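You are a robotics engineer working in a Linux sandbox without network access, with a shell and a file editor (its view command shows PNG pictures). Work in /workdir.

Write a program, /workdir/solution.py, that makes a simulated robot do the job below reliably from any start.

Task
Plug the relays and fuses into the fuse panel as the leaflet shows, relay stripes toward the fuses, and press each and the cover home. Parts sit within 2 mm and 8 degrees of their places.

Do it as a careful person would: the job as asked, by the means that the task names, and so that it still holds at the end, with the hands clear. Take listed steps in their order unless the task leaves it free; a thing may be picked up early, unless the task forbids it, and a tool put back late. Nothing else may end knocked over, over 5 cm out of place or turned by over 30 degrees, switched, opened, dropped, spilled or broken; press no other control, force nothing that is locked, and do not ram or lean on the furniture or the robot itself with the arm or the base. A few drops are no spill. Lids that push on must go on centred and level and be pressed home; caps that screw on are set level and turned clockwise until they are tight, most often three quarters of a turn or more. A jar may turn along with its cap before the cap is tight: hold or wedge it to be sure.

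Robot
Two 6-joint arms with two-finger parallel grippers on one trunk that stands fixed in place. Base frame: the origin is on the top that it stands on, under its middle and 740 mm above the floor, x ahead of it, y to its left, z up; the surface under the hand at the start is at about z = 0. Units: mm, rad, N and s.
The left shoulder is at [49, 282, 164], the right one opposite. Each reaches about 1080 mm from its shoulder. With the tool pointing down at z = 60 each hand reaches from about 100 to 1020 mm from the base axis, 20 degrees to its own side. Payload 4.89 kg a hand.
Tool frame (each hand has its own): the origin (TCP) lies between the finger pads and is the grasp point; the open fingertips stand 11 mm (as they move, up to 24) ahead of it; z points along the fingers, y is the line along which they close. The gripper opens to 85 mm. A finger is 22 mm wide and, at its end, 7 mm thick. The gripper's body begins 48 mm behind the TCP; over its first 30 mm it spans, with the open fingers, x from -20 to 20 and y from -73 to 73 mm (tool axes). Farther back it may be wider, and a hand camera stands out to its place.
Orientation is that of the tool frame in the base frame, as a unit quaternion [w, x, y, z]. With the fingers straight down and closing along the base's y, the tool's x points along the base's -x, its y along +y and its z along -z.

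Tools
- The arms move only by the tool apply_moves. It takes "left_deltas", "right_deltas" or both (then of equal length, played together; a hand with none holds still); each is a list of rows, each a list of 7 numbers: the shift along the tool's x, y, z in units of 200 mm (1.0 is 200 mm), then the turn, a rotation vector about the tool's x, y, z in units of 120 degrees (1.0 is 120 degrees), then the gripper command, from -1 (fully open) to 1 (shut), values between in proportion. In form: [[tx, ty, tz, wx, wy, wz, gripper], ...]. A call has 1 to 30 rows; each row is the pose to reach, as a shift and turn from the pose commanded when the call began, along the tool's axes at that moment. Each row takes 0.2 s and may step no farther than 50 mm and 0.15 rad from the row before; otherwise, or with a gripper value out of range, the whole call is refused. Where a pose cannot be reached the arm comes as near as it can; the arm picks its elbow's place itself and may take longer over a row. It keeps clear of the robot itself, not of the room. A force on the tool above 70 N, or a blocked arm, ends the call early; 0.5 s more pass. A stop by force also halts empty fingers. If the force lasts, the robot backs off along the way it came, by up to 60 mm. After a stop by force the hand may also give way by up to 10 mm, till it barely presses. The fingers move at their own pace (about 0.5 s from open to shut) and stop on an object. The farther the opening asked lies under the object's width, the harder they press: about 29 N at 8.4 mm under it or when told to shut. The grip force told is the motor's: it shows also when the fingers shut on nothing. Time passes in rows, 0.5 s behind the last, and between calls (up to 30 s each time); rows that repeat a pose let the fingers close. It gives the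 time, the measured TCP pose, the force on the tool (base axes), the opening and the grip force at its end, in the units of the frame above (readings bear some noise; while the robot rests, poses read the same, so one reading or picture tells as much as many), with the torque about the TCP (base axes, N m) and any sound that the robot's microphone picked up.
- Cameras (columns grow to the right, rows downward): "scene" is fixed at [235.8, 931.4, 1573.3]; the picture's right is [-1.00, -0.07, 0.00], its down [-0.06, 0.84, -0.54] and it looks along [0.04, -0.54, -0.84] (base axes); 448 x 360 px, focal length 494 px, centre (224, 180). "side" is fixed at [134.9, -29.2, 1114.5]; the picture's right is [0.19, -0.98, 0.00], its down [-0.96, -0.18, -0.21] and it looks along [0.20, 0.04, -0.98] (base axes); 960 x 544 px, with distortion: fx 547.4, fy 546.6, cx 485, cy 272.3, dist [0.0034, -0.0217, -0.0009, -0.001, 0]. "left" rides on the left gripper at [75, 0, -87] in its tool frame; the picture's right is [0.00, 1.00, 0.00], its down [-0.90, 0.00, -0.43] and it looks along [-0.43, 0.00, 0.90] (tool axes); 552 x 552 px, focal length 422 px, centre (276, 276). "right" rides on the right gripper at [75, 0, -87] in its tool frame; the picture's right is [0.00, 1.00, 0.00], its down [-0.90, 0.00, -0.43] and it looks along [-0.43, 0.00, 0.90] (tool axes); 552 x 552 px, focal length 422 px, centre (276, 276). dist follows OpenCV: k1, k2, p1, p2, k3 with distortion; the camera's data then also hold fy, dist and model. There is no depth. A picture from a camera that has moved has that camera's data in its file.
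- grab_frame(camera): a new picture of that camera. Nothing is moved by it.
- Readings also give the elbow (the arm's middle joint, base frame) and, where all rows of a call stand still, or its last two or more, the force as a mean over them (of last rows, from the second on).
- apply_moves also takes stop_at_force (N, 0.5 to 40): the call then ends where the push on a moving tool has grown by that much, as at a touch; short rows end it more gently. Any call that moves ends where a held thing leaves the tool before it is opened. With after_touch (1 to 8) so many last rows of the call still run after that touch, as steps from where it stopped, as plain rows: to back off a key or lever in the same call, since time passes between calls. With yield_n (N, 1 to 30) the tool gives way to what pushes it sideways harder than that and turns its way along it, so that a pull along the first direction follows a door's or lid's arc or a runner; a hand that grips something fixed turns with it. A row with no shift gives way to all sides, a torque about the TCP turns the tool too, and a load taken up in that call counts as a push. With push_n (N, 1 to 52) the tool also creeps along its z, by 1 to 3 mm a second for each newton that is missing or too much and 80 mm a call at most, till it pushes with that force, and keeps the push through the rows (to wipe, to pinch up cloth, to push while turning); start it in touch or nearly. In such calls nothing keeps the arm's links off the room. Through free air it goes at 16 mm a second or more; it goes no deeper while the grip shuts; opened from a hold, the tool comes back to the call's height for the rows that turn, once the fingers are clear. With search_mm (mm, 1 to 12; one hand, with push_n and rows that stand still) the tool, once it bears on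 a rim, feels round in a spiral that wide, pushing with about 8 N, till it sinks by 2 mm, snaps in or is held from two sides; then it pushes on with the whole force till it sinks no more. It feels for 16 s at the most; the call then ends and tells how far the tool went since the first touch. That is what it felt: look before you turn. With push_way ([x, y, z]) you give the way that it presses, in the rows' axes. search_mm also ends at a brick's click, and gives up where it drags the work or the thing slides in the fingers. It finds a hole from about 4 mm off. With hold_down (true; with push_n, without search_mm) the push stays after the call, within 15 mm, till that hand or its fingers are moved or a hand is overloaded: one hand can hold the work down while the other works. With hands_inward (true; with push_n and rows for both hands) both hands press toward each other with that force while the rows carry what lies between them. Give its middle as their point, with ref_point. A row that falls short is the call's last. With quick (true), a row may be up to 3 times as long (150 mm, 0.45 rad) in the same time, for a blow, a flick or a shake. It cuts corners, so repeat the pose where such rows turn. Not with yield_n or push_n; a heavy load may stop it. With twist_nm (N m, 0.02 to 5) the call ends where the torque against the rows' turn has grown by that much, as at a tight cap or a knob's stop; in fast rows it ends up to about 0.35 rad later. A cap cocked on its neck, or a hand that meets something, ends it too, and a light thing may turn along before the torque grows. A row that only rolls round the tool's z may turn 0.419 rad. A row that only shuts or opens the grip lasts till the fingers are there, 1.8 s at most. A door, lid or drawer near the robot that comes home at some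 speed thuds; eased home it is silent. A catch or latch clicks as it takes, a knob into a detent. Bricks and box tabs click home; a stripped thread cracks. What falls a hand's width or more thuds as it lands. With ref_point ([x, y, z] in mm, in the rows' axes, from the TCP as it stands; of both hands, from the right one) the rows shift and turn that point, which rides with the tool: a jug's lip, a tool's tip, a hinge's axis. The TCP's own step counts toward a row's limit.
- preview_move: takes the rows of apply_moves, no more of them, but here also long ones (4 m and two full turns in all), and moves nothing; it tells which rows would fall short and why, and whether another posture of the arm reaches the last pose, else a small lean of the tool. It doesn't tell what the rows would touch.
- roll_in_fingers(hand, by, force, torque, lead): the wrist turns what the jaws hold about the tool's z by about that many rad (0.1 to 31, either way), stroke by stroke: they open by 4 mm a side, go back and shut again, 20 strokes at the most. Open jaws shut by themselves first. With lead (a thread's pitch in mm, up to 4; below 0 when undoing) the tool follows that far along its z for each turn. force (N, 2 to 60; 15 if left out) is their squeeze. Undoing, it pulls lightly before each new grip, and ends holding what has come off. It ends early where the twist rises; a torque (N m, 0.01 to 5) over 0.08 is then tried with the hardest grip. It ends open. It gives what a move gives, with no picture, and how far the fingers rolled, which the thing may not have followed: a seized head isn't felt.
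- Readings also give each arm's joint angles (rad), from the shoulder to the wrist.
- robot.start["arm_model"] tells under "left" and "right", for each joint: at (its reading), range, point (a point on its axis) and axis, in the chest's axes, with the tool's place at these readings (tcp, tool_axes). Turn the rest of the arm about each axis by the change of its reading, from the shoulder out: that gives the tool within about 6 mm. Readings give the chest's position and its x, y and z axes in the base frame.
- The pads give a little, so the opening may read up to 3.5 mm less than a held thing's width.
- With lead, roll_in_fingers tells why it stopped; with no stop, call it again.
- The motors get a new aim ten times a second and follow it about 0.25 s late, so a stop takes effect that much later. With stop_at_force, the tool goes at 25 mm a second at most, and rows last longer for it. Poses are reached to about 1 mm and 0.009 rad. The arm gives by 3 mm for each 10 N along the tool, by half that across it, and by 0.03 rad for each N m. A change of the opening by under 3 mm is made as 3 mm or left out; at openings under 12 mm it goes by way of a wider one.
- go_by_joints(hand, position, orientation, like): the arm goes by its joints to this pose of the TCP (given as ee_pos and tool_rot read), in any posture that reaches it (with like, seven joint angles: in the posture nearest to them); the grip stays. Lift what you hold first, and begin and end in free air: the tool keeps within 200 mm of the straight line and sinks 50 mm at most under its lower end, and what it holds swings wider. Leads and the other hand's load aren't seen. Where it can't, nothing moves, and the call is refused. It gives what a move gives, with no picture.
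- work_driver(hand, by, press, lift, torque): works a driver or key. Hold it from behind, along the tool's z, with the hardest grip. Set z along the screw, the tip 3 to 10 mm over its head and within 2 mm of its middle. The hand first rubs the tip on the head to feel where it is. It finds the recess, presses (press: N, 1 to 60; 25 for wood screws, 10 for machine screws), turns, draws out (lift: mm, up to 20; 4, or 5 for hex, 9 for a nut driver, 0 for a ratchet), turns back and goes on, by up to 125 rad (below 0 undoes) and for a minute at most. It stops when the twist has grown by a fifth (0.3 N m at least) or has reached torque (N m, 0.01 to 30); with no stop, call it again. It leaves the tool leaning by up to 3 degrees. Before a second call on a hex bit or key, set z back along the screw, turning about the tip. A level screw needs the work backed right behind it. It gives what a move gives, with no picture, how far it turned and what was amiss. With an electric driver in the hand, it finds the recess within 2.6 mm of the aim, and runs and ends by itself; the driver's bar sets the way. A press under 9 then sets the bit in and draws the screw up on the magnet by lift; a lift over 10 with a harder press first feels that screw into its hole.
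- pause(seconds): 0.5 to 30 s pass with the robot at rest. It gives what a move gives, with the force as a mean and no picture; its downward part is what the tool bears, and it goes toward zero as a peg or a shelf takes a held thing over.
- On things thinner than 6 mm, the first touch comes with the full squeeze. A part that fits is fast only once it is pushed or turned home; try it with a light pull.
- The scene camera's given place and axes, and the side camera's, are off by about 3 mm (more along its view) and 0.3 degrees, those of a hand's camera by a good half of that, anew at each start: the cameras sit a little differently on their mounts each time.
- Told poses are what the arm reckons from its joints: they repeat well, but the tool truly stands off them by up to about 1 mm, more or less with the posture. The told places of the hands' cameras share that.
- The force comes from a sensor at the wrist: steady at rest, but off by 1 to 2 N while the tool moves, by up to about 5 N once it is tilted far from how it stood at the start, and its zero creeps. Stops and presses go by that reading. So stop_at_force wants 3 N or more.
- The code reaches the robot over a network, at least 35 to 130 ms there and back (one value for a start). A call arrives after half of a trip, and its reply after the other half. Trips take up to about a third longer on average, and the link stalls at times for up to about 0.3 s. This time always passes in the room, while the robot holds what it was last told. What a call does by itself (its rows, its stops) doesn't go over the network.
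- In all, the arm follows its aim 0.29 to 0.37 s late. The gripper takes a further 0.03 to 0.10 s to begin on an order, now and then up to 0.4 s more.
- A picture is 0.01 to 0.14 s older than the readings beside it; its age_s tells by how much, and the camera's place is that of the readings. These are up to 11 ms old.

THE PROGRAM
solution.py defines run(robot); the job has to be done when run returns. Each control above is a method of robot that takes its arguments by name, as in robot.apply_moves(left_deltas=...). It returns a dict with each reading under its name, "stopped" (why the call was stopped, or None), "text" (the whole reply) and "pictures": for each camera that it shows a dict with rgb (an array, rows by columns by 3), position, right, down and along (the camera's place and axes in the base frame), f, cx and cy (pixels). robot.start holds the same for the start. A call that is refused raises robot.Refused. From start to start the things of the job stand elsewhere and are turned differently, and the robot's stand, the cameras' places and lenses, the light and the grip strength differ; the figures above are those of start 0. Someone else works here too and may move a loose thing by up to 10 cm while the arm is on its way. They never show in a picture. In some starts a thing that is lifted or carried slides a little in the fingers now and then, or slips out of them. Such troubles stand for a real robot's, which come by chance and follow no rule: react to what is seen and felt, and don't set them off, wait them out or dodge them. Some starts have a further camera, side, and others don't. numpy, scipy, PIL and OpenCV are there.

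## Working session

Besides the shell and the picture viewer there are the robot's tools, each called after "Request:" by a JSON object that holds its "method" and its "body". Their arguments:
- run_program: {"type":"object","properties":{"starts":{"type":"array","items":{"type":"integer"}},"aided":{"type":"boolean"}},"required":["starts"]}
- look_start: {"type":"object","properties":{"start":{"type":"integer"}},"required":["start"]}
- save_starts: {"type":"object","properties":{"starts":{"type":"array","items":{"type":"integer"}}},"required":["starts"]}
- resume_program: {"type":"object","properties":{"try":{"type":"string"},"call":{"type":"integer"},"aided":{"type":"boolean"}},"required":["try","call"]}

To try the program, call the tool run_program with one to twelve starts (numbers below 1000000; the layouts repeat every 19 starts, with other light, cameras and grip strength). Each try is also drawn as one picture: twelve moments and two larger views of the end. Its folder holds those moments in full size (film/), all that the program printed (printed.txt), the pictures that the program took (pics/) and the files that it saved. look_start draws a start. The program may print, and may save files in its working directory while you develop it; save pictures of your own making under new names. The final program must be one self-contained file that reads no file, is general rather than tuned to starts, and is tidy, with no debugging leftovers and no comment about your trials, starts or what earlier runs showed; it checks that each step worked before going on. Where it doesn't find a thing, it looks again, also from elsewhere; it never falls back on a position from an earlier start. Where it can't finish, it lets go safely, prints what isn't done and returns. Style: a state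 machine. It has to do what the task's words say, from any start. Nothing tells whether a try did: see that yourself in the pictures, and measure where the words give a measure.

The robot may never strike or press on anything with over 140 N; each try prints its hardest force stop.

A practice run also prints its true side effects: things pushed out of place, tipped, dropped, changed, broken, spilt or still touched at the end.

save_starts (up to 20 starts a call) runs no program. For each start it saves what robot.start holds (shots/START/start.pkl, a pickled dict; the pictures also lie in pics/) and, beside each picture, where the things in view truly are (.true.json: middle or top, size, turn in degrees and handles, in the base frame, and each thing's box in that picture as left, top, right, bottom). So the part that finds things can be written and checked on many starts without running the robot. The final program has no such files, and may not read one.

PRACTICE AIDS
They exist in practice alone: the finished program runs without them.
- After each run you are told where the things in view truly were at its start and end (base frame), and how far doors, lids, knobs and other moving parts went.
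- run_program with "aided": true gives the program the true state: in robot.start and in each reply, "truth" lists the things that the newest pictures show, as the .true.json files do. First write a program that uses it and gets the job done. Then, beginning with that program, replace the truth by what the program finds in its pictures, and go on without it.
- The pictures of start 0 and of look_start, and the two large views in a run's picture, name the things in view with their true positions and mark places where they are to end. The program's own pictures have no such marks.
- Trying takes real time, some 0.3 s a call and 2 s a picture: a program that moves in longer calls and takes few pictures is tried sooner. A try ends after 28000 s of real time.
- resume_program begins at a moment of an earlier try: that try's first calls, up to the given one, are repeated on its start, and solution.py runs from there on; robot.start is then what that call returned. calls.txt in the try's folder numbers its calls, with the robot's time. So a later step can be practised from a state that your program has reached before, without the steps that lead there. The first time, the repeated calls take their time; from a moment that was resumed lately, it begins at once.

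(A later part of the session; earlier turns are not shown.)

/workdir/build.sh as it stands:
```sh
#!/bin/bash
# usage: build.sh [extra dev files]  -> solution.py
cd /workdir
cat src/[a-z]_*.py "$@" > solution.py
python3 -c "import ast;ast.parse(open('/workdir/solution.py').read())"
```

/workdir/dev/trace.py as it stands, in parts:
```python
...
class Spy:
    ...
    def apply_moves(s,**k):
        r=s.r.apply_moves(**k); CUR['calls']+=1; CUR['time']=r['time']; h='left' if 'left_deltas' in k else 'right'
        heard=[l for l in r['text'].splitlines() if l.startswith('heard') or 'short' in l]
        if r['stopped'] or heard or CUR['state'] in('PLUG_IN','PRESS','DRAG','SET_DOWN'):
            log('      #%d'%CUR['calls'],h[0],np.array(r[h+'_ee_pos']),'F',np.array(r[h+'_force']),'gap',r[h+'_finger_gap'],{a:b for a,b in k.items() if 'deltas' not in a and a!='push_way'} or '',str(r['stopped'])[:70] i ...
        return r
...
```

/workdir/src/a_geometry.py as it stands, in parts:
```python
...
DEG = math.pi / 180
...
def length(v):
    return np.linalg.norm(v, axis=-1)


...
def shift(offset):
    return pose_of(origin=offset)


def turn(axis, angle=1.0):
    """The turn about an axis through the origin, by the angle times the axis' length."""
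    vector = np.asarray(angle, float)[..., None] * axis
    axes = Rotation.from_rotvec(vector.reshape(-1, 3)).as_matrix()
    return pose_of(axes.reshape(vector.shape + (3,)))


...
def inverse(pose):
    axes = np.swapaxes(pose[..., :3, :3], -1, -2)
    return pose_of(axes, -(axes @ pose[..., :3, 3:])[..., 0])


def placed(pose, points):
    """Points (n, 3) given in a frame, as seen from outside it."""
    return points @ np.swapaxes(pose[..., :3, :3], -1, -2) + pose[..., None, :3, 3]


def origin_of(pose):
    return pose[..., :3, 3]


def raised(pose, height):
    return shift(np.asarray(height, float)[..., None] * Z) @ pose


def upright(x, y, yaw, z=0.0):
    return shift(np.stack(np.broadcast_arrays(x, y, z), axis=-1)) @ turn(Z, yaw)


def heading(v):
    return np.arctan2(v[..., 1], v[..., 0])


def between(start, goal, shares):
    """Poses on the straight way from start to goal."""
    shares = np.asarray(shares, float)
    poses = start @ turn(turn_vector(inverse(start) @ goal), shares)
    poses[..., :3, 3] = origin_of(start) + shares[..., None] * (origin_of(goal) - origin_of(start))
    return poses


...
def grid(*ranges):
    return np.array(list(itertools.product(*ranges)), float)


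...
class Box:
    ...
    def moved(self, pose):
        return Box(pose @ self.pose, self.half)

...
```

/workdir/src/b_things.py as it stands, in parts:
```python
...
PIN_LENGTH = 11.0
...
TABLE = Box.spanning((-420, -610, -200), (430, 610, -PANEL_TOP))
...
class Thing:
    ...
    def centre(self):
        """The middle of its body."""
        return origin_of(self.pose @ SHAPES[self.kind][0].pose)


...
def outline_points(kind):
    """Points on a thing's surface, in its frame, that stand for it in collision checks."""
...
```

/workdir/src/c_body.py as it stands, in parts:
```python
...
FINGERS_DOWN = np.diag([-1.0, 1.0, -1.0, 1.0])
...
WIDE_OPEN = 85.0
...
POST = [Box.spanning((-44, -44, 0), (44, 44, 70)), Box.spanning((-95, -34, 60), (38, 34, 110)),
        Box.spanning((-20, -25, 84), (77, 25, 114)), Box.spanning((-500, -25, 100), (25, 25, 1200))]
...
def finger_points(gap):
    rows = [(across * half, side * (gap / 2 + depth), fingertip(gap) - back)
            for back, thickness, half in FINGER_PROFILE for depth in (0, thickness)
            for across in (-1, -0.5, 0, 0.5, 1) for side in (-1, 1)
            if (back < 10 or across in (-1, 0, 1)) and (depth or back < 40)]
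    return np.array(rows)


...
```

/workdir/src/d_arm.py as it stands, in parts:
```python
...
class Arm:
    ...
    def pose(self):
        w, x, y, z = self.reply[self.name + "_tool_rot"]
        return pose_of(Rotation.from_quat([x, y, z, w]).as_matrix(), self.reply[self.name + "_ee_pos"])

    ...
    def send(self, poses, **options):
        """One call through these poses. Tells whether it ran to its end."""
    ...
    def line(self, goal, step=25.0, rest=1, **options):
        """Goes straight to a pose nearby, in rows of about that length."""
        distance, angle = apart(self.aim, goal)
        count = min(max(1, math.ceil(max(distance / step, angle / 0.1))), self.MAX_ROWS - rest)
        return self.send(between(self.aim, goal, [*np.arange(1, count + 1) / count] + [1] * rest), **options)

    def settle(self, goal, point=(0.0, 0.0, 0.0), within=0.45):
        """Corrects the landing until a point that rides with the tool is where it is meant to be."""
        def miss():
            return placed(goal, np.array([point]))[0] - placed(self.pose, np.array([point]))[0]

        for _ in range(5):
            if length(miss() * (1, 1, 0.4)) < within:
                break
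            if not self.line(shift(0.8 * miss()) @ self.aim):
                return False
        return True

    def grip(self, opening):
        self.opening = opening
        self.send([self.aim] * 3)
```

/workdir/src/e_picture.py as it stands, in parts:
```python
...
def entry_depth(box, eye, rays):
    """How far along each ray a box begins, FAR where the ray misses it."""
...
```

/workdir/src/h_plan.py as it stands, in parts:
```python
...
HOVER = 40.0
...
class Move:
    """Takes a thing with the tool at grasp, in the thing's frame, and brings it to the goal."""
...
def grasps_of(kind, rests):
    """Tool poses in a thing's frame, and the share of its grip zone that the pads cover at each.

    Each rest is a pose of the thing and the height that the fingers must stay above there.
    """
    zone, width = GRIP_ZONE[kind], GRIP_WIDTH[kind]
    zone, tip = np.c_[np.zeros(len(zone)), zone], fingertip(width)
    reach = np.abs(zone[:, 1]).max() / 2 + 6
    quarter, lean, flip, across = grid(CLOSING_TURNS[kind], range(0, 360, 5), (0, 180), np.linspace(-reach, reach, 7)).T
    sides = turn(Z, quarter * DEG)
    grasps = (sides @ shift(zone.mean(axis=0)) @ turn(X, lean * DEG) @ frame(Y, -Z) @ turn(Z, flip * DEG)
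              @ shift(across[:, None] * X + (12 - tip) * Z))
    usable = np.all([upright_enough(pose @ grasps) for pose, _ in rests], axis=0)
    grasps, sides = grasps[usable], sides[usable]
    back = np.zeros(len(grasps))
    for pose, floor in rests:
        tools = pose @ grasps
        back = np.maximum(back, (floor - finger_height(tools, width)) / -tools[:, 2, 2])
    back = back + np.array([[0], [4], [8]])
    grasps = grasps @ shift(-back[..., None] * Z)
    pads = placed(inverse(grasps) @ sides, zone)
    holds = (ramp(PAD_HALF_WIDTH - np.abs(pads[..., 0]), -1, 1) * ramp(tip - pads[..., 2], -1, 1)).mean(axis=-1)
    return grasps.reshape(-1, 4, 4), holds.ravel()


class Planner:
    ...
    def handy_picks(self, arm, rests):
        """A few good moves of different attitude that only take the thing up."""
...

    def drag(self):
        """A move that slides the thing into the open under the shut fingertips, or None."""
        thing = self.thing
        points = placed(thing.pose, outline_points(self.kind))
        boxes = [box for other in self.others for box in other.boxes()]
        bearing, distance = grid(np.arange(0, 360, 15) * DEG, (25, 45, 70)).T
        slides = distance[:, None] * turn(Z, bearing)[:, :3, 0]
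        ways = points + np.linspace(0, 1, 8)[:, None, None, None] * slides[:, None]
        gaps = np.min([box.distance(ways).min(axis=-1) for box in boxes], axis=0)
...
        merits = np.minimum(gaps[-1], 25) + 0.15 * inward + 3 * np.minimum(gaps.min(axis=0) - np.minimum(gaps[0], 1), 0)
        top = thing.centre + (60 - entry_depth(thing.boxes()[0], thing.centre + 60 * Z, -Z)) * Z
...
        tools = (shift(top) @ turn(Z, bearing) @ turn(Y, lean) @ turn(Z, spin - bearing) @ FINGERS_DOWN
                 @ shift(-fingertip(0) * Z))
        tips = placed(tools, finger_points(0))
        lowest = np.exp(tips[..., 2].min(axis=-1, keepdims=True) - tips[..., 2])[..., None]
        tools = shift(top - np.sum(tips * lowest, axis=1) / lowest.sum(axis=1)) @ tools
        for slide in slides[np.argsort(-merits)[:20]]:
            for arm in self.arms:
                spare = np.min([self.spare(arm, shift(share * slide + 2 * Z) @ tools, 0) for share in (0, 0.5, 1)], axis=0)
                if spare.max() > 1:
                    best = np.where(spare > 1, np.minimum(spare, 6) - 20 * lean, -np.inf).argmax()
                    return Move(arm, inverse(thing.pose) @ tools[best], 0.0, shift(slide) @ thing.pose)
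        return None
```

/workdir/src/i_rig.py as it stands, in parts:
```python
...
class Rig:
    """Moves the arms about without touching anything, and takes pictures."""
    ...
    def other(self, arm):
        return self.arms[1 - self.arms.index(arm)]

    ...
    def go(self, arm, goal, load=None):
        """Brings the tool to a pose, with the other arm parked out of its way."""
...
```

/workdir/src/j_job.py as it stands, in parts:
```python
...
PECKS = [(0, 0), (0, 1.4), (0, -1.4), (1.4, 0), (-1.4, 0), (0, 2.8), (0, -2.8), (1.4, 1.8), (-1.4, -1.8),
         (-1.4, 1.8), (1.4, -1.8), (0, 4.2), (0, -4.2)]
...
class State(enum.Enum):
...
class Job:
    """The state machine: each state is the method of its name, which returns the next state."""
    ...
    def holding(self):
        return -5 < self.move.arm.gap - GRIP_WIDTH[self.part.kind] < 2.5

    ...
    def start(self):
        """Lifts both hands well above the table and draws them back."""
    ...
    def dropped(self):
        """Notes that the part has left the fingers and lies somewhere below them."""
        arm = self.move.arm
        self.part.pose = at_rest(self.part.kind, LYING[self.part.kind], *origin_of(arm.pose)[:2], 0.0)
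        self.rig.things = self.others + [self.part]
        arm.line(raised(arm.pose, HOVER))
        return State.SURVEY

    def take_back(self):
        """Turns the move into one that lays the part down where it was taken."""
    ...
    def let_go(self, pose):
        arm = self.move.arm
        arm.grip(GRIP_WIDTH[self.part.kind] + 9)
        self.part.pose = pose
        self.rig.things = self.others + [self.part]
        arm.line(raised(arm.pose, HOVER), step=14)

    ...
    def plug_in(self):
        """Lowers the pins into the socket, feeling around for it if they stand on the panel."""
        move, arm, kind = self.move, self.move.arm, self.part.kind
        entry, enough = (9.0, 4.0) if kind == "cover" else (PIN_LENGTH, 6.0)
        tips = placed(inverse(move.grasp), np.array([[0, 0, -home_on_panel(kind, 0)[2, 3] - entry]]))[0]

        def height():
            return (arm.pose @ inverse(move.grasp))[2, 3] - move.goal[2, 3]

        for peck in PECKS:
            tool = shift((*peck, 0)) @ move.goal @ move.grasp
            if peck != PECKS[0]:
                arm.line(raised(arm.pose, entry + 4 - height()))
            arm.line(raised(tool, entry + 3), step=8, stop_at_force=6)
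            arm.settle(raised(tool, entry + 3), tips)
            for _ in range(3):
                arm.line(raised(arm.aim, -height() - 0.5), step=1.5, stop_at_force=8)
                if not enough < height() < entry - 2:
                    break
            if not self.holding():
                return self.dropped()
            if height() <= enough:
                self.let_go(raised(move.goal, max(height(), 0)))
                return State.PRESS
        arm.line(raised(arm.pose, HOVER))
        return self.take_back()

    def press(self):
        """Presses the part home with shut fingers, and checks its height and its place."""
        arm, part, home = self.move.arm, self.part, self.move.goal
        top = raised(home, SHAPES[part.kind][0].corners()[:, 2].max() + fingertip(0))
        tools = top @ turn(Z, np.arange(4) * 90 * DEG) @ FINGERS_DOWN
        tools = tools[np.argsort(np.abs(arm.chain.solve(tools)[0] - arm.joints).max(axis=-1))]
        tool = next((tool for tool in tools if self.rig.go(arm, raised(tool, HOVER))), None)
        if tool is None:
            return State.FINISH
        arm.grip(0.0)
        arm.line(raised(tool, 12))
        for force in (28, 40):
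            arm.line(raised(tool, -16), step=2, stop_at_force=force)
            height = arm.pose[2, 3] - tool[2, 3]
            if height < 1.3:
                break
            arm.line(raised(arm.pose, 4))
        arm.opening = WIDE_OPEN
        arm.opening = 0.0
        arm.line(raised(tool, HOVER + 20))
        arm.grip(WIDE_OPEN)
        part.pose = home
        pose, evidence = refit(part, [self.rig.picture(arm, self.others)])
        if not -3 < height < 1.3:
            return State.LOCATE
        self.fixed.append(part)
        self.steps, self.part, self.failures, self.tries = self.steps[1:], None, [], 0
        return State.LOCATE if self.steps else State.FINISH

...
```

```bash
cd /workdir; cut -c1-190 runs/013_start0/log.txt | sed -n '1,32p;96,135p'
```

```text
START 0  #0 t0 r0
FIND_PANEL 0  #4 t11 r3
    stock 18 
MEASURE_PANEL 0  #33 t68 r40
LOCATE 0 ('relay', 'black') #54 t150 r66
    examine pic 22 [460.1 180.1  14. ] z [-9. -5.  0.] ev 0.77 False
    examine pic 23 [460.4 180.   14. ] z [-9. -5.  0.] ev 0.73 True
PLAN 0  #58 t159 r71
    move right plug lean 30 open 44.0 merit 1.37 to [404.   36.5  53.6]
APPROACH 0  #58 t159 r71
    refit pic 24 [-0.6 -1.1  0. ] 0.3deg ev 0.74
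PICK 0  #62 t171 r75
CARRY 0  #66 t178 r77
PLUG_IN 0  #69 t186 r82
      #70 r [404.   23.2  68. ] F [ 0.  -3.2 -0.6] gap 28.1 {'stop_at_force': 6} 
      #71 r [404.2  22.3  69. ] F [ 0.5 -3.2 -0.5] gap 28.1  
      #72 r [404.1  22.1  68.1] F [ 0.5 -3.2 -0.8] gap 28.1  
      #73 r [404.   23.3  67.9] F [ 0.3 -3.3 -0.9] gap 28.1  
      #74 r [404.   22.4  68.8] F [ 0.5 -2.6 -1.1] gap 28.1  
      #75 r [403.5  22.2  62.4] F [-0.8 -3.4 -1.6] gap 28.1 {'stop_at_force': 8} stopped in row 6 (right hand): the force on the tool changed by as muc
      #76 r [403.5  21.9  58.1] F [ 0.7 -2.7 -2.3] gap 28.1 {'stop_at_force': 8} stopped in row 7 (right hand): the force on the tool changed by as muc
      #77 r [403.5  21.9  58.1] F [ 0.6 -2.7 -1.3] gap 36.9  
      #78 r [403.8  21.9  98.7] F [-0.4 -2.4 -1.4] gap 36.9  
PRESS 0  #78 t200 r88
      #79 r [403.9  36.3 117.5] F [ 0.4 -0.9 -0.4] gap 36.9  
      #80 r [403.8  36.3 117.5] F [ 0.6 -0.6 -0.5] gap 0.0  
      #81 r [403.8  36.5  89.4] F [-0.2 -1.1  0.8] gap 0.0  
      #82 r [404.7  37.   76.7] F [0.3 0.4 1.6] gap 0.0 {'stop_at_force': 28} stopped in row 15 (right hand): the force on the tool changed by as mu heard: snap
      #83 r [403.3  36.4 136.4] F [-0.1 -0.3 -0.9] gap 0.0  
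      #84 r [403.4  36.4 136.3] F [-0.1 -0.1 -0.9] gap 84.8  
    refit pic 26 [-1.7  0.7  0. ] 0.1deg ev 0.54
LOCATE 1 ('relay', 'black') #85 t214 r93
      #168 l [404.8 -18.   71.6] F [ 0.7  0.  -0.7] gap 28.1  
      #169 l [404.7 -18.4  70. ] F [ 0.3 -0.8  0. ] gap 28.1 {'stop_at_force': 8} stopped in row 5 (left hand): the force on the tool changed by as much
      #170 l [404.7 -18.1  72.6] F [ 0.4  0.2 -0.8] gap 28.1  
      #171 l [405.  -20.5  71.4] F [ 0.5 -0.2 -1.3] gap 28.1 {'stop_at_force': 6} 
      #172 l [405.  -21.4  71.2] F [ 0.7 -0.2 -0.8] gap 28.1  
      #173 l [405.  -20.4  72.4] F [ 0.3 -0.3 -0.9] gap 28.1  
      #174 l [404.9 -21.4  71.2] F [ 0.5  0.  -0.7] gap 28.1  
      #175 l [403.9 -20.2  64.3] F [ 0.7  0.4 -2. ] gap 28.1 {'stop_at_force': 8} stopped in row 8 (left hand): the force on the tool changed by as much
      #176 l [404.  -20.3  64. ] F [0.1 1.  0.1] gap 28.1 {'stop_at_force': 8} stopped in row 4 (left hand): the force on the tool changed by as much
      #177 l [404.  -20.3  64. ] F [0.3 1.2 0.5] gap 28.1 {'stop_at_force': 8} stopped in row 4 (left hand): the force on the tool changed by as much
      #178 l [404.2 -21.6  72.1] F [ 0.5  0.  -1.4] gap 28.1  
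      #179 l [406.2 -20.3  72.1] F [ 0.4 -0.3 -1.2] gap 28.1 {'stop_at_force': 6} 
      #180 l [407.  -20.3  71.1] F [ 0.3 -0.3 -0.9] gap 28.1  
      #181 l [405.8 -19.2  71.6] F [ 0.5 -0.5 -1. ] gap 28.1  
      #182 l [406.  -19.3  70. ] F [ 0.9 -0.6 -0.3] gap 28.1 {'stop_at_force': 8} stopped in row 5 (left hand): the force on the tool changed by as much
      #183 l [406.  -19.1  72.9] F [ 0.5 -0.1 -1.2] gap 28.1  
      #184 l [403.4 -19.2  71.2] F [ 0.6 -0.2 -0.8] gap 28.1 {'stop_at_force': 6} 
      #185 l [403.9 -19.8  63.9] F [ 2.1 -0.5 -1.2] gap 28.1 {'stop_at_force': 8} stopped in row 9 (left hand): the force on the tool changed by as much
      #186 l [403.9 -19.8  63.6] F [ 1.9 -0.4 -1.2] gap 28.1 {'stop_at_force': 8} stopped in row 5 (left hand): the force on the tool changed by as much
      #187 l [402.8 -19.9  63.7] F [ 0.9 -0.1 -0.3] gap 36.9  
      #188 l [402.9 -19.3 103.9] F [ 0.6  0.  -1. ] gap 36.9  
PRESS 2  #188 t419 r186
      #189 l [404.9 -10.3 117.7] F [-0.8 -0.5 -0.3] gap 36.9  
      #190 l [404.9 -10.3 117.6] F [-0.7 -0.7 -0.3] gap 0.0  
      #191 l [405.  -10.1  89.4] F [-0.3 -0.6  0.2] gap 0.0  
      #192 l [405.1 -10.9  77.1] F [-0.6 -0.8  1.9] gap 0.0 {'stop_at_force': 28} stopped in row 14 (left hand): the force on the tool changed by as muc heard: snap
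      #193 l [404.4  -9.8 136.8] F [-0.4 -0.7 -0.6] gap 0.0  
      #194 l [404.5  -9.8 136.7] F [-0.4 -0.4 -0.5] gap 85.3  
    refit pic 40 [-0.2 -0.2  0. ] 0.0deg ev 0.77
LOCATE 3 ('relay', 'blue') #195 t432 r191
    examine pic 41 [450.4 -46.9  14. ] z [ -1. -10.   0.] ev 0.84 False
    examine pic 42 [450.6 -46.7  14. ] z [ -1. -10.   0.] ev 0.79 True
PLAN 3  #199 t438 r196
    move left drag lean 0 open 0.0 merit 0.00 to [ 460.8 -103.9   14. ]
APPROACH 3  #199 t438 r198
    refit pic 43 [-0.4 -0.5  0. ] 1.9deg ev 0.80
DRAG 3  #202 t448 r201
      #203 l [449.9 -47.1  61.5] F [-0.5 -0.6  0.3] gap 0.0 {'stop_at_force': 5} 
      #204 l [450.5 -47.1  52.2] F [-0.5 -0.4  0.9] gap 0.0 {'stop_at_force': 3.5} stopped in row 9 (left hand): the force on the tool changed by as much
      #205 l [462.6 -90.3  52.2] F [-0.3  2.5  5.7] gap 0.0 {'push_n': 5} 
```

```bash
cd /workdir; cut -c1-120 runs/013_start0/log.txt | sed -n '136,200p' | grep -v -E "^(PLAN|APPROACH|LOCATE|DRAG)|refit|at_force': 5"; grep -n "push_n" dev/e*.py | cut -c1-220
```

```text
      #206 l [462.6 -90.1  96. ] F [-0.3 -0.7 -0.8] gap 0.0  
    examine pic 44 [461.3 -84.4  14. ] z [ -1. -10.   0.] ev 0.87 False
    examine pic 45 [461.5 -84.3  14. ] z [ -1. -10.   0.] ev 0.81 True
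    move left drag lean 0 open 0.0 merit 0.00 to [460.2 -73.   14. ]
      #215 l [462.2 -84.2  52.2] F [-0.2 -0.4  0.5] gap 0.0 {'stop_at_force': 3.5} stopped in row 9 (left hand): the for
      #216 l [462.  -59.9  52.3] F [-1.  -2.8  4.5] gap 0.0 {'push_n': 5} 
      #217 l [461.4 -59.5  95.3] F [-0.4 -0.7 -0.6] gap 0.0  
    examine pic 47 [461.5 -61.5  14. ] z [ -1. -10.   0.] ev 0.86 False
    examine pic 48 [461.4 -61.3  14. ] z [ -1. -10.   0.] ev 0.79 True
    move left drag lean 0 open 0.0 merit 0.00 to [ 460.3 -100.1   14. ]
      #226 l [461.8 -61.   52.2] F [-0.7 -0.2  1.2] gap 0.0 {'stop_at_force': 3.5} stopped in row 8 (left hand): the for
      #227 l [462.3 -85.7  52.2] F [-0.3  1.9  4.5] gap 0.0 {'push_n': 5} 
      #228 l [461.3 -85.9  94.7] F [ 0.  -0.7 -0.2] gap 0.0  
    examine pic 50 [461.7 -85.7  14. ] z [ -1. -10.   0.] ev 0.86 False
    examine pic 51 [461.7 -85.6  14. ] z [ -1. -10.   0.] ev 0.81 True
    move left drag lean 0 open 0.0 merit 0.00 to [460.6 -74.4  14. ]
      #237 l [462.  -86.   52.2] F [-0.3 -0.5  0.9] gap 0.0 {'stop_at_force': 3.5} stopped in row 9 (left hand): the for
      #238 l [461.6 -61.8  52.5] F [-0.6 -3.2  5.1] gap 0.0 {'push_n': 5} 
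      #239 l [461.6 -60.2  95.2] F [ 0.2 -0.6 -0.5] gap 0.0  
    examine pic 53 [461.4 -63.5  14. ] z [ -1. -10.   0.] ev 0.86 False
    examine pic 54 [461.3 -63.2  14. ] z [ -1. -10.   0.] ev 0.80 True
    move left drag lean 0 open 0.0 merit 0.00 to [460.2 -52.   14. ]
      #248 l [461.2 -63.6  52.1] F [-0.7 -0.4  1. ] gap 0.0 {'stop_at_force': 3.5} stopped in row 9 (left hand): the for
      #249 l [462.2 -39.   52.2] F [-0.8 -3.   5.2] gap 0.0 {'push_n': 5} 
      #250 l [461.4 -38.2  95.3] F [-0.5 -0.9 -0.2] gap 0.0  
    examine pic 56 [462.8 -41.2  14. ] z [ -1. -10.   0.] ev 0.85 False
    examine pic 57 [462.6 -41.1  14. ] z [ -1. -10.   0.] ev 0.80 True
    move left drag lean 0 open 0.0 merit 0.00 to [461.5 -79.9  14. ]
      #259 l [462.5 -41.4  52.1] F [-0.4 -0.5  1. ] gap 0.0 {'stop_at_force': 3.5} stopped in row 9 (left hand): the for
      #260 l [463.2 -65.7  52.2] F [0.  1.1 5.1] gap 0.0 {'push_n': 5} 
      #261 l [462.7 -65.6  95.1] F [-0.3 -0.4 -0.3] gap 0.0  
    examine pic 59 [463.1 -64.4  14. ] z [ -1. -10.   0.] ev 0.86 False
    examine pic 60 [463.  -64.2  14. ] z [ -1. -10.   0.] ev 0.81 True
dev/e3.py:21:            line(b,h,[0,0,0],1,push_n=10,push_way=[0,0,-1],search_mm=5); print('tip',part_pose(b,h,G)[0]-S)
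dev/e3.py:24:            line(b,h,[0,0,0],5,push_n=f,push_way=[0,0,-1]); print('tip',part_pose(b,h,G)[0]-S)
dev/e4.py:12:        line(b,h,[0,0,0],3,push_n=f)
dev/e4.py:36:            line(b,h,[0,0,0],5,push_n=f,push_way=[0,0,-1]); print('tip',part_pose(b,h,G)[0]-S)
dev/e4.py:59:            line(b,h,[0,0,0],5,push_n=f,push_way=[0,0,-1]); print('tip',part_pose(b,h,G)[0]-S)
dev/e5.py:22:    line(b,h,[30,-30,0],10,push_n=5)
dev/e5.py:26:    line(b,h,[0,-90,0],20,push_n=4)
dev/e5.py:39:        line(b,h,[0,0,0],3,push_n=f)
dev/e5.py:46:        line(b,h,[0,0,0],3,push_n=f)
dev/e6.py:32:            line(b,h,[0,0,0],2,push_n=11,push_way=[0,0,-1]); print('tip',part_pose(b,h,G)[0]-S); tru(b,h,name,'miss')
```

```bash
cd /workdir; cat > dev/e7.py <<'E'

def run(robot):
    np.set_printoptions(precision=1,suppress=True,linewidth=220)
    rig=Rig(robot); j=Job(robot); j.rig=rig; j.start()
    a=rig.arms[0]; rig.keep_out=[]; out=[]
    T=shift((330,60,140))@turn(X,-35*DEG)@turn(Z,90*DEG)@FINGERS_DOWN
    rig.go(a,T); cmd=a.aim
    def mv(d,n=1,rest=1,**k):
        nonlocal cmd
        a.aim=cmd; goal=shift(d)@cmd; a.send(between(cmd,goal,[*np.arange(1,n+1)/n]+[1]*rest),**k); cmd=goal
        return origin_of(a.pose)-origin_of(cmd)
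    out.append(['still',*[mv((0,0,0)) for _ in range(4)]])
    out.append(['updown',*[mv((0,0,14*s),4) for s in(1,-1)*4]])
    out.append(['updown slow',*[mv((0,0,14*s),9,stop_at_force=8) for s in(1,-1)*4]])
    out.append(['y .3',*[mv((0,0.3,0)) for _ in range(8)]])
    out.append(['y -.3',*[mv((0,-0.3,0)) for _ in range(8)]])
    out.append(['x .3',*[mv((0.3,0,0)) for _ in range(8)]])
    out.append(['y 1.4 rest4',*[mv((0,1.4*s,0),1,4) for s in(1,1,-1,-1)*2]])
    for o in out: print(*o)
E
./build.sh dev/e7.py
```

```text
(no output)
```

Request:
{"method": "run_program", "body": {"starts": [0], "aided": true}}

```text
start 0: the program ran to its end; ended at 98 s after 57 calls; force stops 0; side effects: none; picture: runs/014_start0/film.png
truly, at the start (base frame, mm): black relay middle [465.0, 181.0, 14.0], turned -152.0 degrees; blue relay middle [427.0, 326.0, 14.0], turned 172.0 degrees; black relay middle [245.0, -14.0, 14.0], turned -23.0 degrees; white relay middle [342.0, 341.0, 14.0], turned -77.0 degrees; blue relay middle [450.0, -43.0, 14.0], turned -96.0 degrees; green fuse middle [578.0, -408.0, 4.0], turned 40.0 degrees; yellow fuse middle [463.0, -305.0, 4.0], turned 83.0 degrees; red fuse middle [490.0, -213.0, 4.0], turned 171.0 degrees; green fuse middle [228.0, -402.0, 4.0], turned 140.0 degrees; orange fuse middle [276.0, -193.0, 4.0], turned 7.0 degrees; blue fuse middle [286.0, -268.0, 4.0], turned -105.0 degrees; yellow fuse middle [467.0, -435.0, 4.0], turned -102.0 degrees; orange fuse middle [234.0, -111.0, 4.0], turned -159.0 degrees; fuse cover middle [514.0, -44.0, 14.0], turned -90.0 degrees; leaflet middle [665.0, -2.0, 133.0], turned -89.0 degrees; relay block middle [344.0, 224.0, 11.0], turned -91.0 degrees
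truly, at the end (base frame, mm): black relay middle [465.0, 181.0, 14.0], turned -152.0 degrees; blue relay middle [427.0, 326.0, 14.0], turned 172.0 degrees; black relay middle [245.0, -14.0, 14.0], turned -23.0 degrees; white relay middle [342.0, 341.0, 14.0], turned -77.0 degrees; blue relay middle [450.0, -43.0, 14.0], turned -96.0 degrees; green fuse middle [578.0, -408.0, 4.0], turned 40.0 degrees; yellow fuse middle [463.0, -305.0, 4.0], turned 83.0 degrees; red fuse middle [490.0, -213.0, 4.0], turned 171.0 degrees; green fuse middle [228.0, -402.0, 4.0], turned 140.0 degrees; orange fuse middle [276.0, -193.0, 4.0], turned 7.0 degrees; blue fuse middle [286.0, -268.0, 4.0], turned -105.0 degrees; yellow fuse middle [467.0, -435.0, 4.0], turned -102.0 degrees; orange fuse middle [234.0, -111.0, 4.0], turned -159.0 degrees; fuse cover middle [514.0, -44.0, 14.0], turned -90.0 degrees; relay block middle [344.0, 224.0, 11.0], turned -91.0 degrees; leaflet middle [665.0, -2.0, 133.0], turned -89.0 degrees
still [ 0.1 -0.1 -0.4] [ 0.1 -0.1 -0.4] [ 0.1 -0.1 -0.4] [ 0.1 -0.1 -0.4]
updown [ 0.1 -0.2 -0.4] [ 0.4 -0.1 -0. ] [ 0.2 -0.1 -0.2] [ 0.4 -0.3  0.3] [-0.1 -0.   0.3] [ 0.3  0.1 -0. ] [ 0.3 -0.2 -0.2] [ 0.5 -0.  -0.3]
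updown slow [ 0.2 -0.2 -0.3] [ 0.  -0.2 -0.2] [-0.3 -0.  -0.4] [ 0.2 -0.2  0.6] [ 0.  -0.  -0.4] [ 0.4 -0.4 -0.4] [ 0.2 -0.2 -0.5] [ 0.5 -0.2 -0.3]
y .3 [ 0.5 -0.5 -0.3] [ 0.4  0.2 -0.6] [ 0.4 -0.1 -0.6] [ 0.4 -0.4 -0.6] [0.3 0.6 0.4] [0.3 0.3 0.4] [ 0.3 -0.   0.4] [ 0.3 -0.3  0.4]
y -.3 [ 0.3 -0.   0.4] [0.3 0.3 0.4] [0.3 0.6 0.4] [0.3 0.9 0.4] [ 0.3 -0.1  0.4] [0.3 0.2 0.4] [0.3 0.5 0.4] [ 0.5 -0.   0.5]
x .3 [ 0.2 -0.   0.5] [-0.1 -0.   0.4] [-0.4 -0.   0.4] [ 0.3 -0.1  0.5] [ 0.  -0.1  0.5] [-0.3 -0.1  0.5] [ 0.4 -0.   0.5] [ 0.1 -0.   0.5]
y 1.4 rest4 [-0.1 -0.2  0.2] [ 0.  -0.3  0.1] [ 0.  -0.   0.1] [0.1 0.4 0.1] [-0.2  0.1  0.2] [ 0.  -0.3  0.2] [ 0.  -0.   0.2] [0.  0.4 0.1]
```

```bash
cd /workdir; python3 - <<'E'
p='src/d_arm.py'; s=open(p).read()
a=s.index('    def settle'); b=s.index('    def grip')
s=s[:a]+s[b:]
open(p,'w').write(s)
p='src/h_plan.py'; s=open(p).read()
s=s.replace("back = back + np.array([[0], [4], [8]])","back = back + np.array([[0], [4], [8], [12], [16]])")
a=s.index('    def drag(self)')
s=s[:a]+'''    def slides(self):
        """Shifts over the table that meet nothing, those that leave most room beside the thing first."""
        thing = self.thing
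        boxes = POST + [box for other in self.others for box in other.boxes()]
        bearing, distance = grid(np.arange(0, 360, 10) * DEG, (20, 35, 60, 100, 160)).T
        slides = distance[:, None] * turn(Z, bearing)[:, :3, 0]

        def gaps(points):
            return np.min([box.distance(points).min(axis=-1) for box in boxes], axis=0)

        points = placed(thing.pose, outline_points(self.kind)[::2])
        passing = gaps(points + np.linspace(0, 1, 15)[:, None, None, None] * slides[:, None])
        rubbing = np.maximum(np.minimum(passing[0], 2) - passing.min(axis=0), 0)
        across = thing.pose[:3, :2].T[np.abs(thing.pose[2, :2]).argmin()]
        beside = placed(upright(*thing.centre[:2], heading(across), thing.centre[2]), grid((-26, 26), (-11, 11), [0]))
        inward = length(thing.centre - self.panel.centre) - length(thing.centre + slides - self.panel.centre)
        merits = (np.minimum(gaps(beside + slides[:, None]), 18) + 0.3 * np.minimum(passing[-1], 20)
                  + 0.05 * inward - 0.05 * distance - 8 * rubbing)
        merits[TABLE.moved(self.panel.pose).distance((thing.centre + slides) * (1, 1, 0) - 100 * Z) > -50] = -np.inf
        chosen = []
        while len(chosen) < 10 and merits.max() > -15:
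            chosen.append(slides[merits.argmax()])
            merits[length(slides - chosen[-1]) < 0.4 * length(chosen[-1])] = -np.inf
        return chosen

    def drag(self):
        """A move that slides the thing under the shut fingertips, if it can to where it can be taken; or None."""
        thing = self.thing
        top = thing.centre + (60 - entry_depth(thing.boxes()[0], thing.centre + 60 * Z, -Z)) * Z
        lean, bearing, spin = grid((0, 18, 36, 52), range(0, 360, 30), range(0, 360, 45)).T * DEG
        tools = turn(Z, bearing) @ turn(Y, lean) @ turn(Z, spin - bearing) @ FINGERS_DOWN
        tips = placed(tools, finger_points(0))
        lowest = np.exp(tips[..., 2].min(axis=-1, keepdims=True) - tips[..., 2])[..., None]
        tools = shift(top - np.sum(tips * lowest, axis=1) / lowest.sum(axis=1)) @ tools
        starts = {arm: self.spare(arm, raised(tools, 2), 0) for arm in self.arms}
        fallback = None
        for slide, arm in itertools.product(self.slides(), self.arms):
            spare = starts[arm].copy()
            for share in (1, 0.66, 0.33):
                free = spare > 1
                spare[free] = np.minimum(spare[free], self.spare(arm, shift(share * slide + 2 * Z) @ tools[free], 0))
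            if spare.max() > 1:
                best = np.where(spare > 1, np.minimum(spare, 6) - 20 * lean, -np.inf).argmax()
                move = Move(arm, inverse(thing.pose) @ tools[best], 0.0, shift(slide) @ thing.pose)
                rest = (shift(0.9 * slide) @ thing.pose, self.rest[1])
                if any(self.handy_picks(taker, [rest]) for taker in self.arms):
                    return move
                fallback = fallback or move
        return fallback


'''
open(p,'w').write(s)
p='src/j_job.py'; s=open(p).read()
a=s.index('        entry, enough ='); b=s.index('        arm.line(raised(arm.pose, HOVER))\n        return self.take_back()')
s=s[:a]+'''        entry = 9.0 if kind == "cover" else PIN_LENGTH

        def depth():
            return entry + move.goal[2, 3] - (arm.pose @ inverse(move.grasp))[2, 3]

        for peck in PECKS:
            tool = shift((*peck, 0)) @ move.goal @ move.grasp
            if depth() > -5:
                arm.line(raised(arm.pose, depth() + 5))
            arm.line(raised(tool, entry + 3), step=8, rest=2, stop_at_force=6)
            for least, force in ((-5, 8), (1.5, 8), (3, 13)):
                if least < depth() < 7:
                    arm.line(raised(arm.aim, depth() - entry - 0.5), step=1.5, stop_at_force=force)
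            if not self.holding():
                return self.dropped()
            if depth() > 4.5:
                self.let_go(raised(move.goal, max(entry - depth(), 0)))
                return State.PRESS
'''+s[b:]
s=s.replace("        arm.opening = WIDE_OPEN\n        arm.opening = 0.0\n","")
open(p,'w').write(s)
p='dev/trace.py'; s=open(p).read()
s=s.replace("if r['stopped'] or heard or CUR['state'] in('PLUG_IN','PRESS','DRAG','SET_DOWN'):","if r['stopped'] or heard or (CUR['state']=='PLUG_IN' and k.get('stop_at_force',0)>7) or 'push_n' in k:")
s=s.replace("str(r['stopped'])[:70] if r['stopped'] else ''","('stop' if 'changed by' in str(r['stopped']) else str(r['stopped'])[:150]) if r['stopped'] else '',dep")
s=s.replace("        heard=[l","        j=CUR['job']; dep=''\n        if CUR['state']=='PLUG_IN':\n            a=j.move.arm; old=a.reply; a.reply=r; dep='off %s'%(origin_of(a.pose@inverse(j.move.grasp))-origin_of(j.move.goal)); a.reply=old\n        heard=[l")
s=s.replace("{a:b for a,b in k.items() if 'deltas' not in a and a!='push_way'} or ''","k.get('stop_at_force',k.get('push_n',''))")
open(p,'w').write(s)
E
./build.sh dev/trace.py
```

```text
(no output)
```

Request:
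{"method": "run_program", "body": {"starts": [0,1,3,8], "aided": true}}

```text
start 0: the program ran to its end; ended at 1428 s after 615 calls; force stops 0; side effects: none; picture: runs/015_start0/film.png
truly, at the start (base frame, mm): black relay middle [465.0, 181.0, 14.0], turned -152.0 degrees; blue relay middle [427.0, 326.0, 14.0], turned 172.0 degrees; black relay middle [245.0, -14.0, 14.0], turned -23.0 degrees; white relay middle [342.0, 341.0, 14.0], turned -77.0 degrees; blue relay middle [450.0, -43.0, 14.0], turned -96.0 degrees; green fuse middle [578.0, -408.0, 4.0], turned 40.0 degrees; yellow fuse middle [463.0, -305.0, 4.0], turned 83.0 degrees; red fuse middle [490.0, -213.0, 4.0], turned 171.0 degrees; green fuse middle [228.0, -402.0, 4.0], turned 140.0 degrees; orange fuse middle [276.0, -193.0, 4.0], turned 7.0 degrees; blue fuse middle [286.0, -268.0, 4.0], turned -105.0 degrees; yellow fuse middle [467.0, -435.0, 4.0], turned -102.0 degrees; orange fuse middle [234.0, -111.0, 4.0], turned -159.0 degrees; fuse cover middle [514.0, -44.0, 14.0], turned -90.0 degrees; leaflet middle [665.0, -2.0, 133.0], turned -89.0 degrees; relay block middle [344.0, 224.0, 11.0], turned -91.0 degrees
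truly, at the end (base frame, mm): black relay middle [404.0, 36.0, 34.0], turned -90.0 degrees; blue relay middle [404.0, -12.0, 34.0], turned -90.0 degrees; black relay middle [404.0, -60.0, 34.0], turned -90.0 degrees; white relay middle [404.0, -108.0, 34.0], turned -90.0 degrees; blue relay middle [404.0, -156.0, 34.0], turned -90.0 degrees; green fuse middle [340.0, -46.0, 31.0], turned 90.0 degrees; yellow fuse middle [340.0, -127.0, 31.0], turned -90.0 degrees; red fuse middle [340.0, -19.0, 31.0], turned -90.0 degrees; green fuse middle [340.0, 35.0, 31.0], turned 90.0 degrees; orange fuse middle [340.0, -154.0, 31.0], turned -90.0 degrees; blue fuse middle [340.0, -100.0, 31.0], turned 90.0 degrees; yellow fuse middle [340.0, 8.0, 31.0], turned 90.0 degrees; orange fuse middle [340.0, -73.0, 31.0], turned -90.0 degrees; fuse cover middle [340.0, -60.0, 40.0], turned -90.0 degrees
All parts and the cover are pressed home.
S lip lllip lFlip lDlip lip lip lip lip lip lip lFlip lFlip lDlFlip lip  t1428 r676

start 1: the program ran to its end; ended at 1563 s after 696 calls; force stops 0; side effects: none; picture: runs/015_start1/film.png
truly, at the start (base frame, mm): black relay middle [207.0, 418.0, 14.0], turned -123.0 degrees; blue relay middle [286.0, 144.0, 14.0], turned 81.0 degrees; black relay middle [231.0, 472.0, 14.0], turned 30.0 degrees; white relay middle [356.0, 355.0, 14.0], turned -75.0 degrees; blue relay middle [484.0, 424.0, 14.0], turned 12.0 degrees; green fuse middle [231.0, 118.0, 4.0], turned 175.0 degrees; yellow fuse middle [517.0, -25.0, 4.0], turned -106.0 degrees; red fuse middle [180.0, -243.0, 4.0], turned -134.0 degrees; green fuse middle [226.0, -46.0, 4.0], turned -102.0 degrees; orange fuse middle [410.0, -398.0,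 4.0], turned 171.0 degrees; blue fuse middle [234.0, 5.0, 4.0], turned -90.0 degrees; yellow fuse middle [531.0, -108.0, 4.0], turned -160.0 degrees; orange fuse middle [221.0, -380.0, 4.0], turned 7.0 degrees; fuse cover middle [514.0, 130.0, 14.0], turned -99.0 degrees; leaflet middle [678.0, 2.0, 133.0], turned -89.0 degrees; fuse block middle [370.0, -235.0, 11.0], turned -90.0 degrees
truly, at the end (base frame, mm): black relay middle [404.0, 40.0, 34.0], turned -90.0 degrees; blue relay middle [404.0, -56.0, 34.0], turned -90.0 degrees; black relay middle [404.0, 136.0, 34.0], turned -90.0 degrees; white relay middle [404.0, -8.0, 34.0], turned -90.0 degrees; blue relay middle [404.0, 88.0, 34.0], turned -90.0 degrees; green fuse middle [340.0, 135.0, 31.0], turned 90.0 degrees; yellow fuse middle [340.0, -27.0, 31.0], turned -90.0 degrees; red fuse middle [340.0, 81.0, 31.0], turned -90.0 degrees; green fuse middle [340.0, 54.0, 31.0], turned 90.0 degrees; orange fuse middle [340.0, 27.0, 31.0], turned -90.0 degrees; blue fuse middle [340.0, 0.0, 31.0], turned 90.0 degrees; yellow fuse middle [340.0, 108.0, 31.0], turned -90.0 degrees; orange fuse middle [340.0, -54.0, 31.0], turned -90.0 degrees; fuse cover middle [340.0, 40.0, 40.0], turned -90.0 degrees
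All parts and the cover are pressed home.
S lDlip lllDllDlip lip lDlFlip lip lFlip lip lip lip lip lFlip lip lip lip  t1563 r772

start 3: the program ran to its end; ended at 1299 s after 506 calls; force stops 0; side effects: none; picture: runs/015_start3/film.png
truly, at the start (base frame, mm): black relay middle [203.0, 181.0, 14.0], turned -166.0 degrees; blue relay middle [214.0, -8.0, 14.0], turned -39.0 degrees; black relay middle [217.0, 103.0, 14.0], turned -93.0 degrees; white relay middle [378.0, 315.0, 14.0], turned 151.0 degrees; blue relay middle [352.0, 35.0, 19.0], turned 6.0 degrees; green fuse middle [196.0, -100.0, 4.0], turned -175.0 degrees; yellow fuse middle [214.0, -275.0, 4.0], turned -165.0 degrees; red fuse middle [434.0, -407.0, 4.0], turned 9.0 degrees; green fuse middle [175.0, -363.0, 4.0], turned 138.0 degrees; orange fuse middle [461.0, -319.0, 4.0], turned -19.0 degrees; blue fuse middle [496.0, -398.0, 4.0], turned -47.0 degrees; yellow fuse middle [383.0, -260.0, 4.0], turned -34.0 degrees; orange fuse middle [500.0, -179.0, 4.0], turned -28.0 degrees; fuse cover middle [449.0, -21.0, 14.0], turned 99.0 degrees; leaflet middle [639.0, -110.0, 133.0], turned -90.0 degrees; relay block middle [320.0, 175.0, 11.0], turned -90.0 degrees
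truly, at the end (base frame, mm): black relay middle [354.0, -14.0, 34.0], turned -90.0 degrees; blue relay middle [354.0, -62.0, 34.0], turned -90.0 degrees; black relay middle [353.0, -109.0, 36.0], turned -90.0 degrees; white relay middle [378.0, 315.0, 14.0], turned 151.0 degrees; blue relay middle [353.0, 35.0, 19.0], turned 6.0 degrees; green fuse middle [196.0, -100.0, 4.0], turned -175.0 degrees; yellow fuse middle [214.0, -275.0, 4.0], turned -165.0 degrees; red fuse middle [434.0, -407.0, 4.0], turned 9.0 degrees; green fuse middle [175.0, -363.0, 4.0], turned 138.0 degrees; orange fuse middle [461.0, -319.0, 4.0], turned -19.0 degrees; blue fuse middle [496.0, -398.0, 4.0], turned -47.0 degrees; yellow fuse middle [383.0, -260.0, 4.0], turned -34.0 degrees; orange fuse middle [500.0, -179.0, 4.0], turned -28.0 degrees; fuse cover middle [449.0, -21.0, 14.0], turned 99.0 degrees
Not done: blue relay, white relay, yellow fuse, yellow fuse, green fuse, green fuse, orange fuse, orange fuse, red fuse, blue fuse, cover
S lFlip lip liFlip llSllllDllSlSllllllSl t1299 r748

start 8: the program ran to its end; ended at 993 s after 325 calls; force stops 0; side effects: none; picture: runs/015_start8/film.png
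truly, at the start (base frame, mm): black relay middle [186.0, 370.0, 14.0], turned 26.0 degrees; blue relay middle [337.0, 95.0, 14.0], turned -36.0 degrees; black relay middle [104.0, 314.0, 14.0], turned -117.0 degrees; white relay middle [91.0, -22.0, 14.0], turned 46.0 degrees; blue relay middle [353.0, 208.0, 14.0], turned -60.0 degrees; green fuse middle [378.0, -366.0, 4.0], turned -122.0 degrees; yellow fuse middle [218.0, -234.0, 4.0], turned -85.0 degrees; red fuse middle [65.0, -297.0, 4.0], turned -57.0 degrees; green fuse middle [395.0, -258.0, 4.0], turned 79.0 degrees; orange fuse middle [86.0, -193.0, 4.0], turned 38.0 degrees; blue fuse middle [234.0, -513.0, 4.0], turned -34.0 degrees; yellow fuse middle [316.0, -304.0, 4.0], turned -59.0 degrees; orange fuse middle [299.0, -145.0, 4.0], turned -102.0 degrees; fuse cover middle [370.0, -63.0, 14.0], turned 84.0 degrees; leaflet middle [539.0, -60.0, 133.0], turned -90.0 degrees
truly, at the end (base frame, mm): black relay middle [186.0, 370.0, 14.0], turned 26.0 degrees; blue relay middle [337.0, 95.0, 14.0], turned -36.0 degrees; black relay middle [119.0, 93.0, 14.0], turned 39.0 degrees; white relay middle [91.0, -22.0, 14.0], turned 46.0 degrees; blue relay middle [353.0, 208.0, 14.0], turned -60.0 degrees; green fuse middle [378.0, -366.0, 4.0], turned -122.0 degrees; yellow fuse middle [218.0, -234.0, 4.0], turned -85.0 degrees; red fuse middle [65.0, -297.0, 4.0], turned -57.0 degrees; green fuse middle [395.0, -258.0, 4.0], turned 79.0 degrees; orange fuse middle [86.0, -193.0, 4.0], turned 38.0 degrees; blue fuse middle [234.0, -513.0, 4.0], turned -34.0 degrees; yellow fuse middle [316.0, -304.0, 4.0], turned -59.0 degrees; orange fuse middle [299.0, -145.0, 4.0], turned -102.0 degrees;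 fuse cover middle [370.0, -63.0, 14.0], turned 84.0 degrees
Not done: black relay, black relay, blue relay, blue relay, white relay, yellow fuse, yellow fuse, green fuse, green fuse, orange fuse, orange fuse, red fuse, blue fuse, cover
S lDlSlDlDlDlDlDlDlDlDlDlDlDlDlDlDl t992 r533
```

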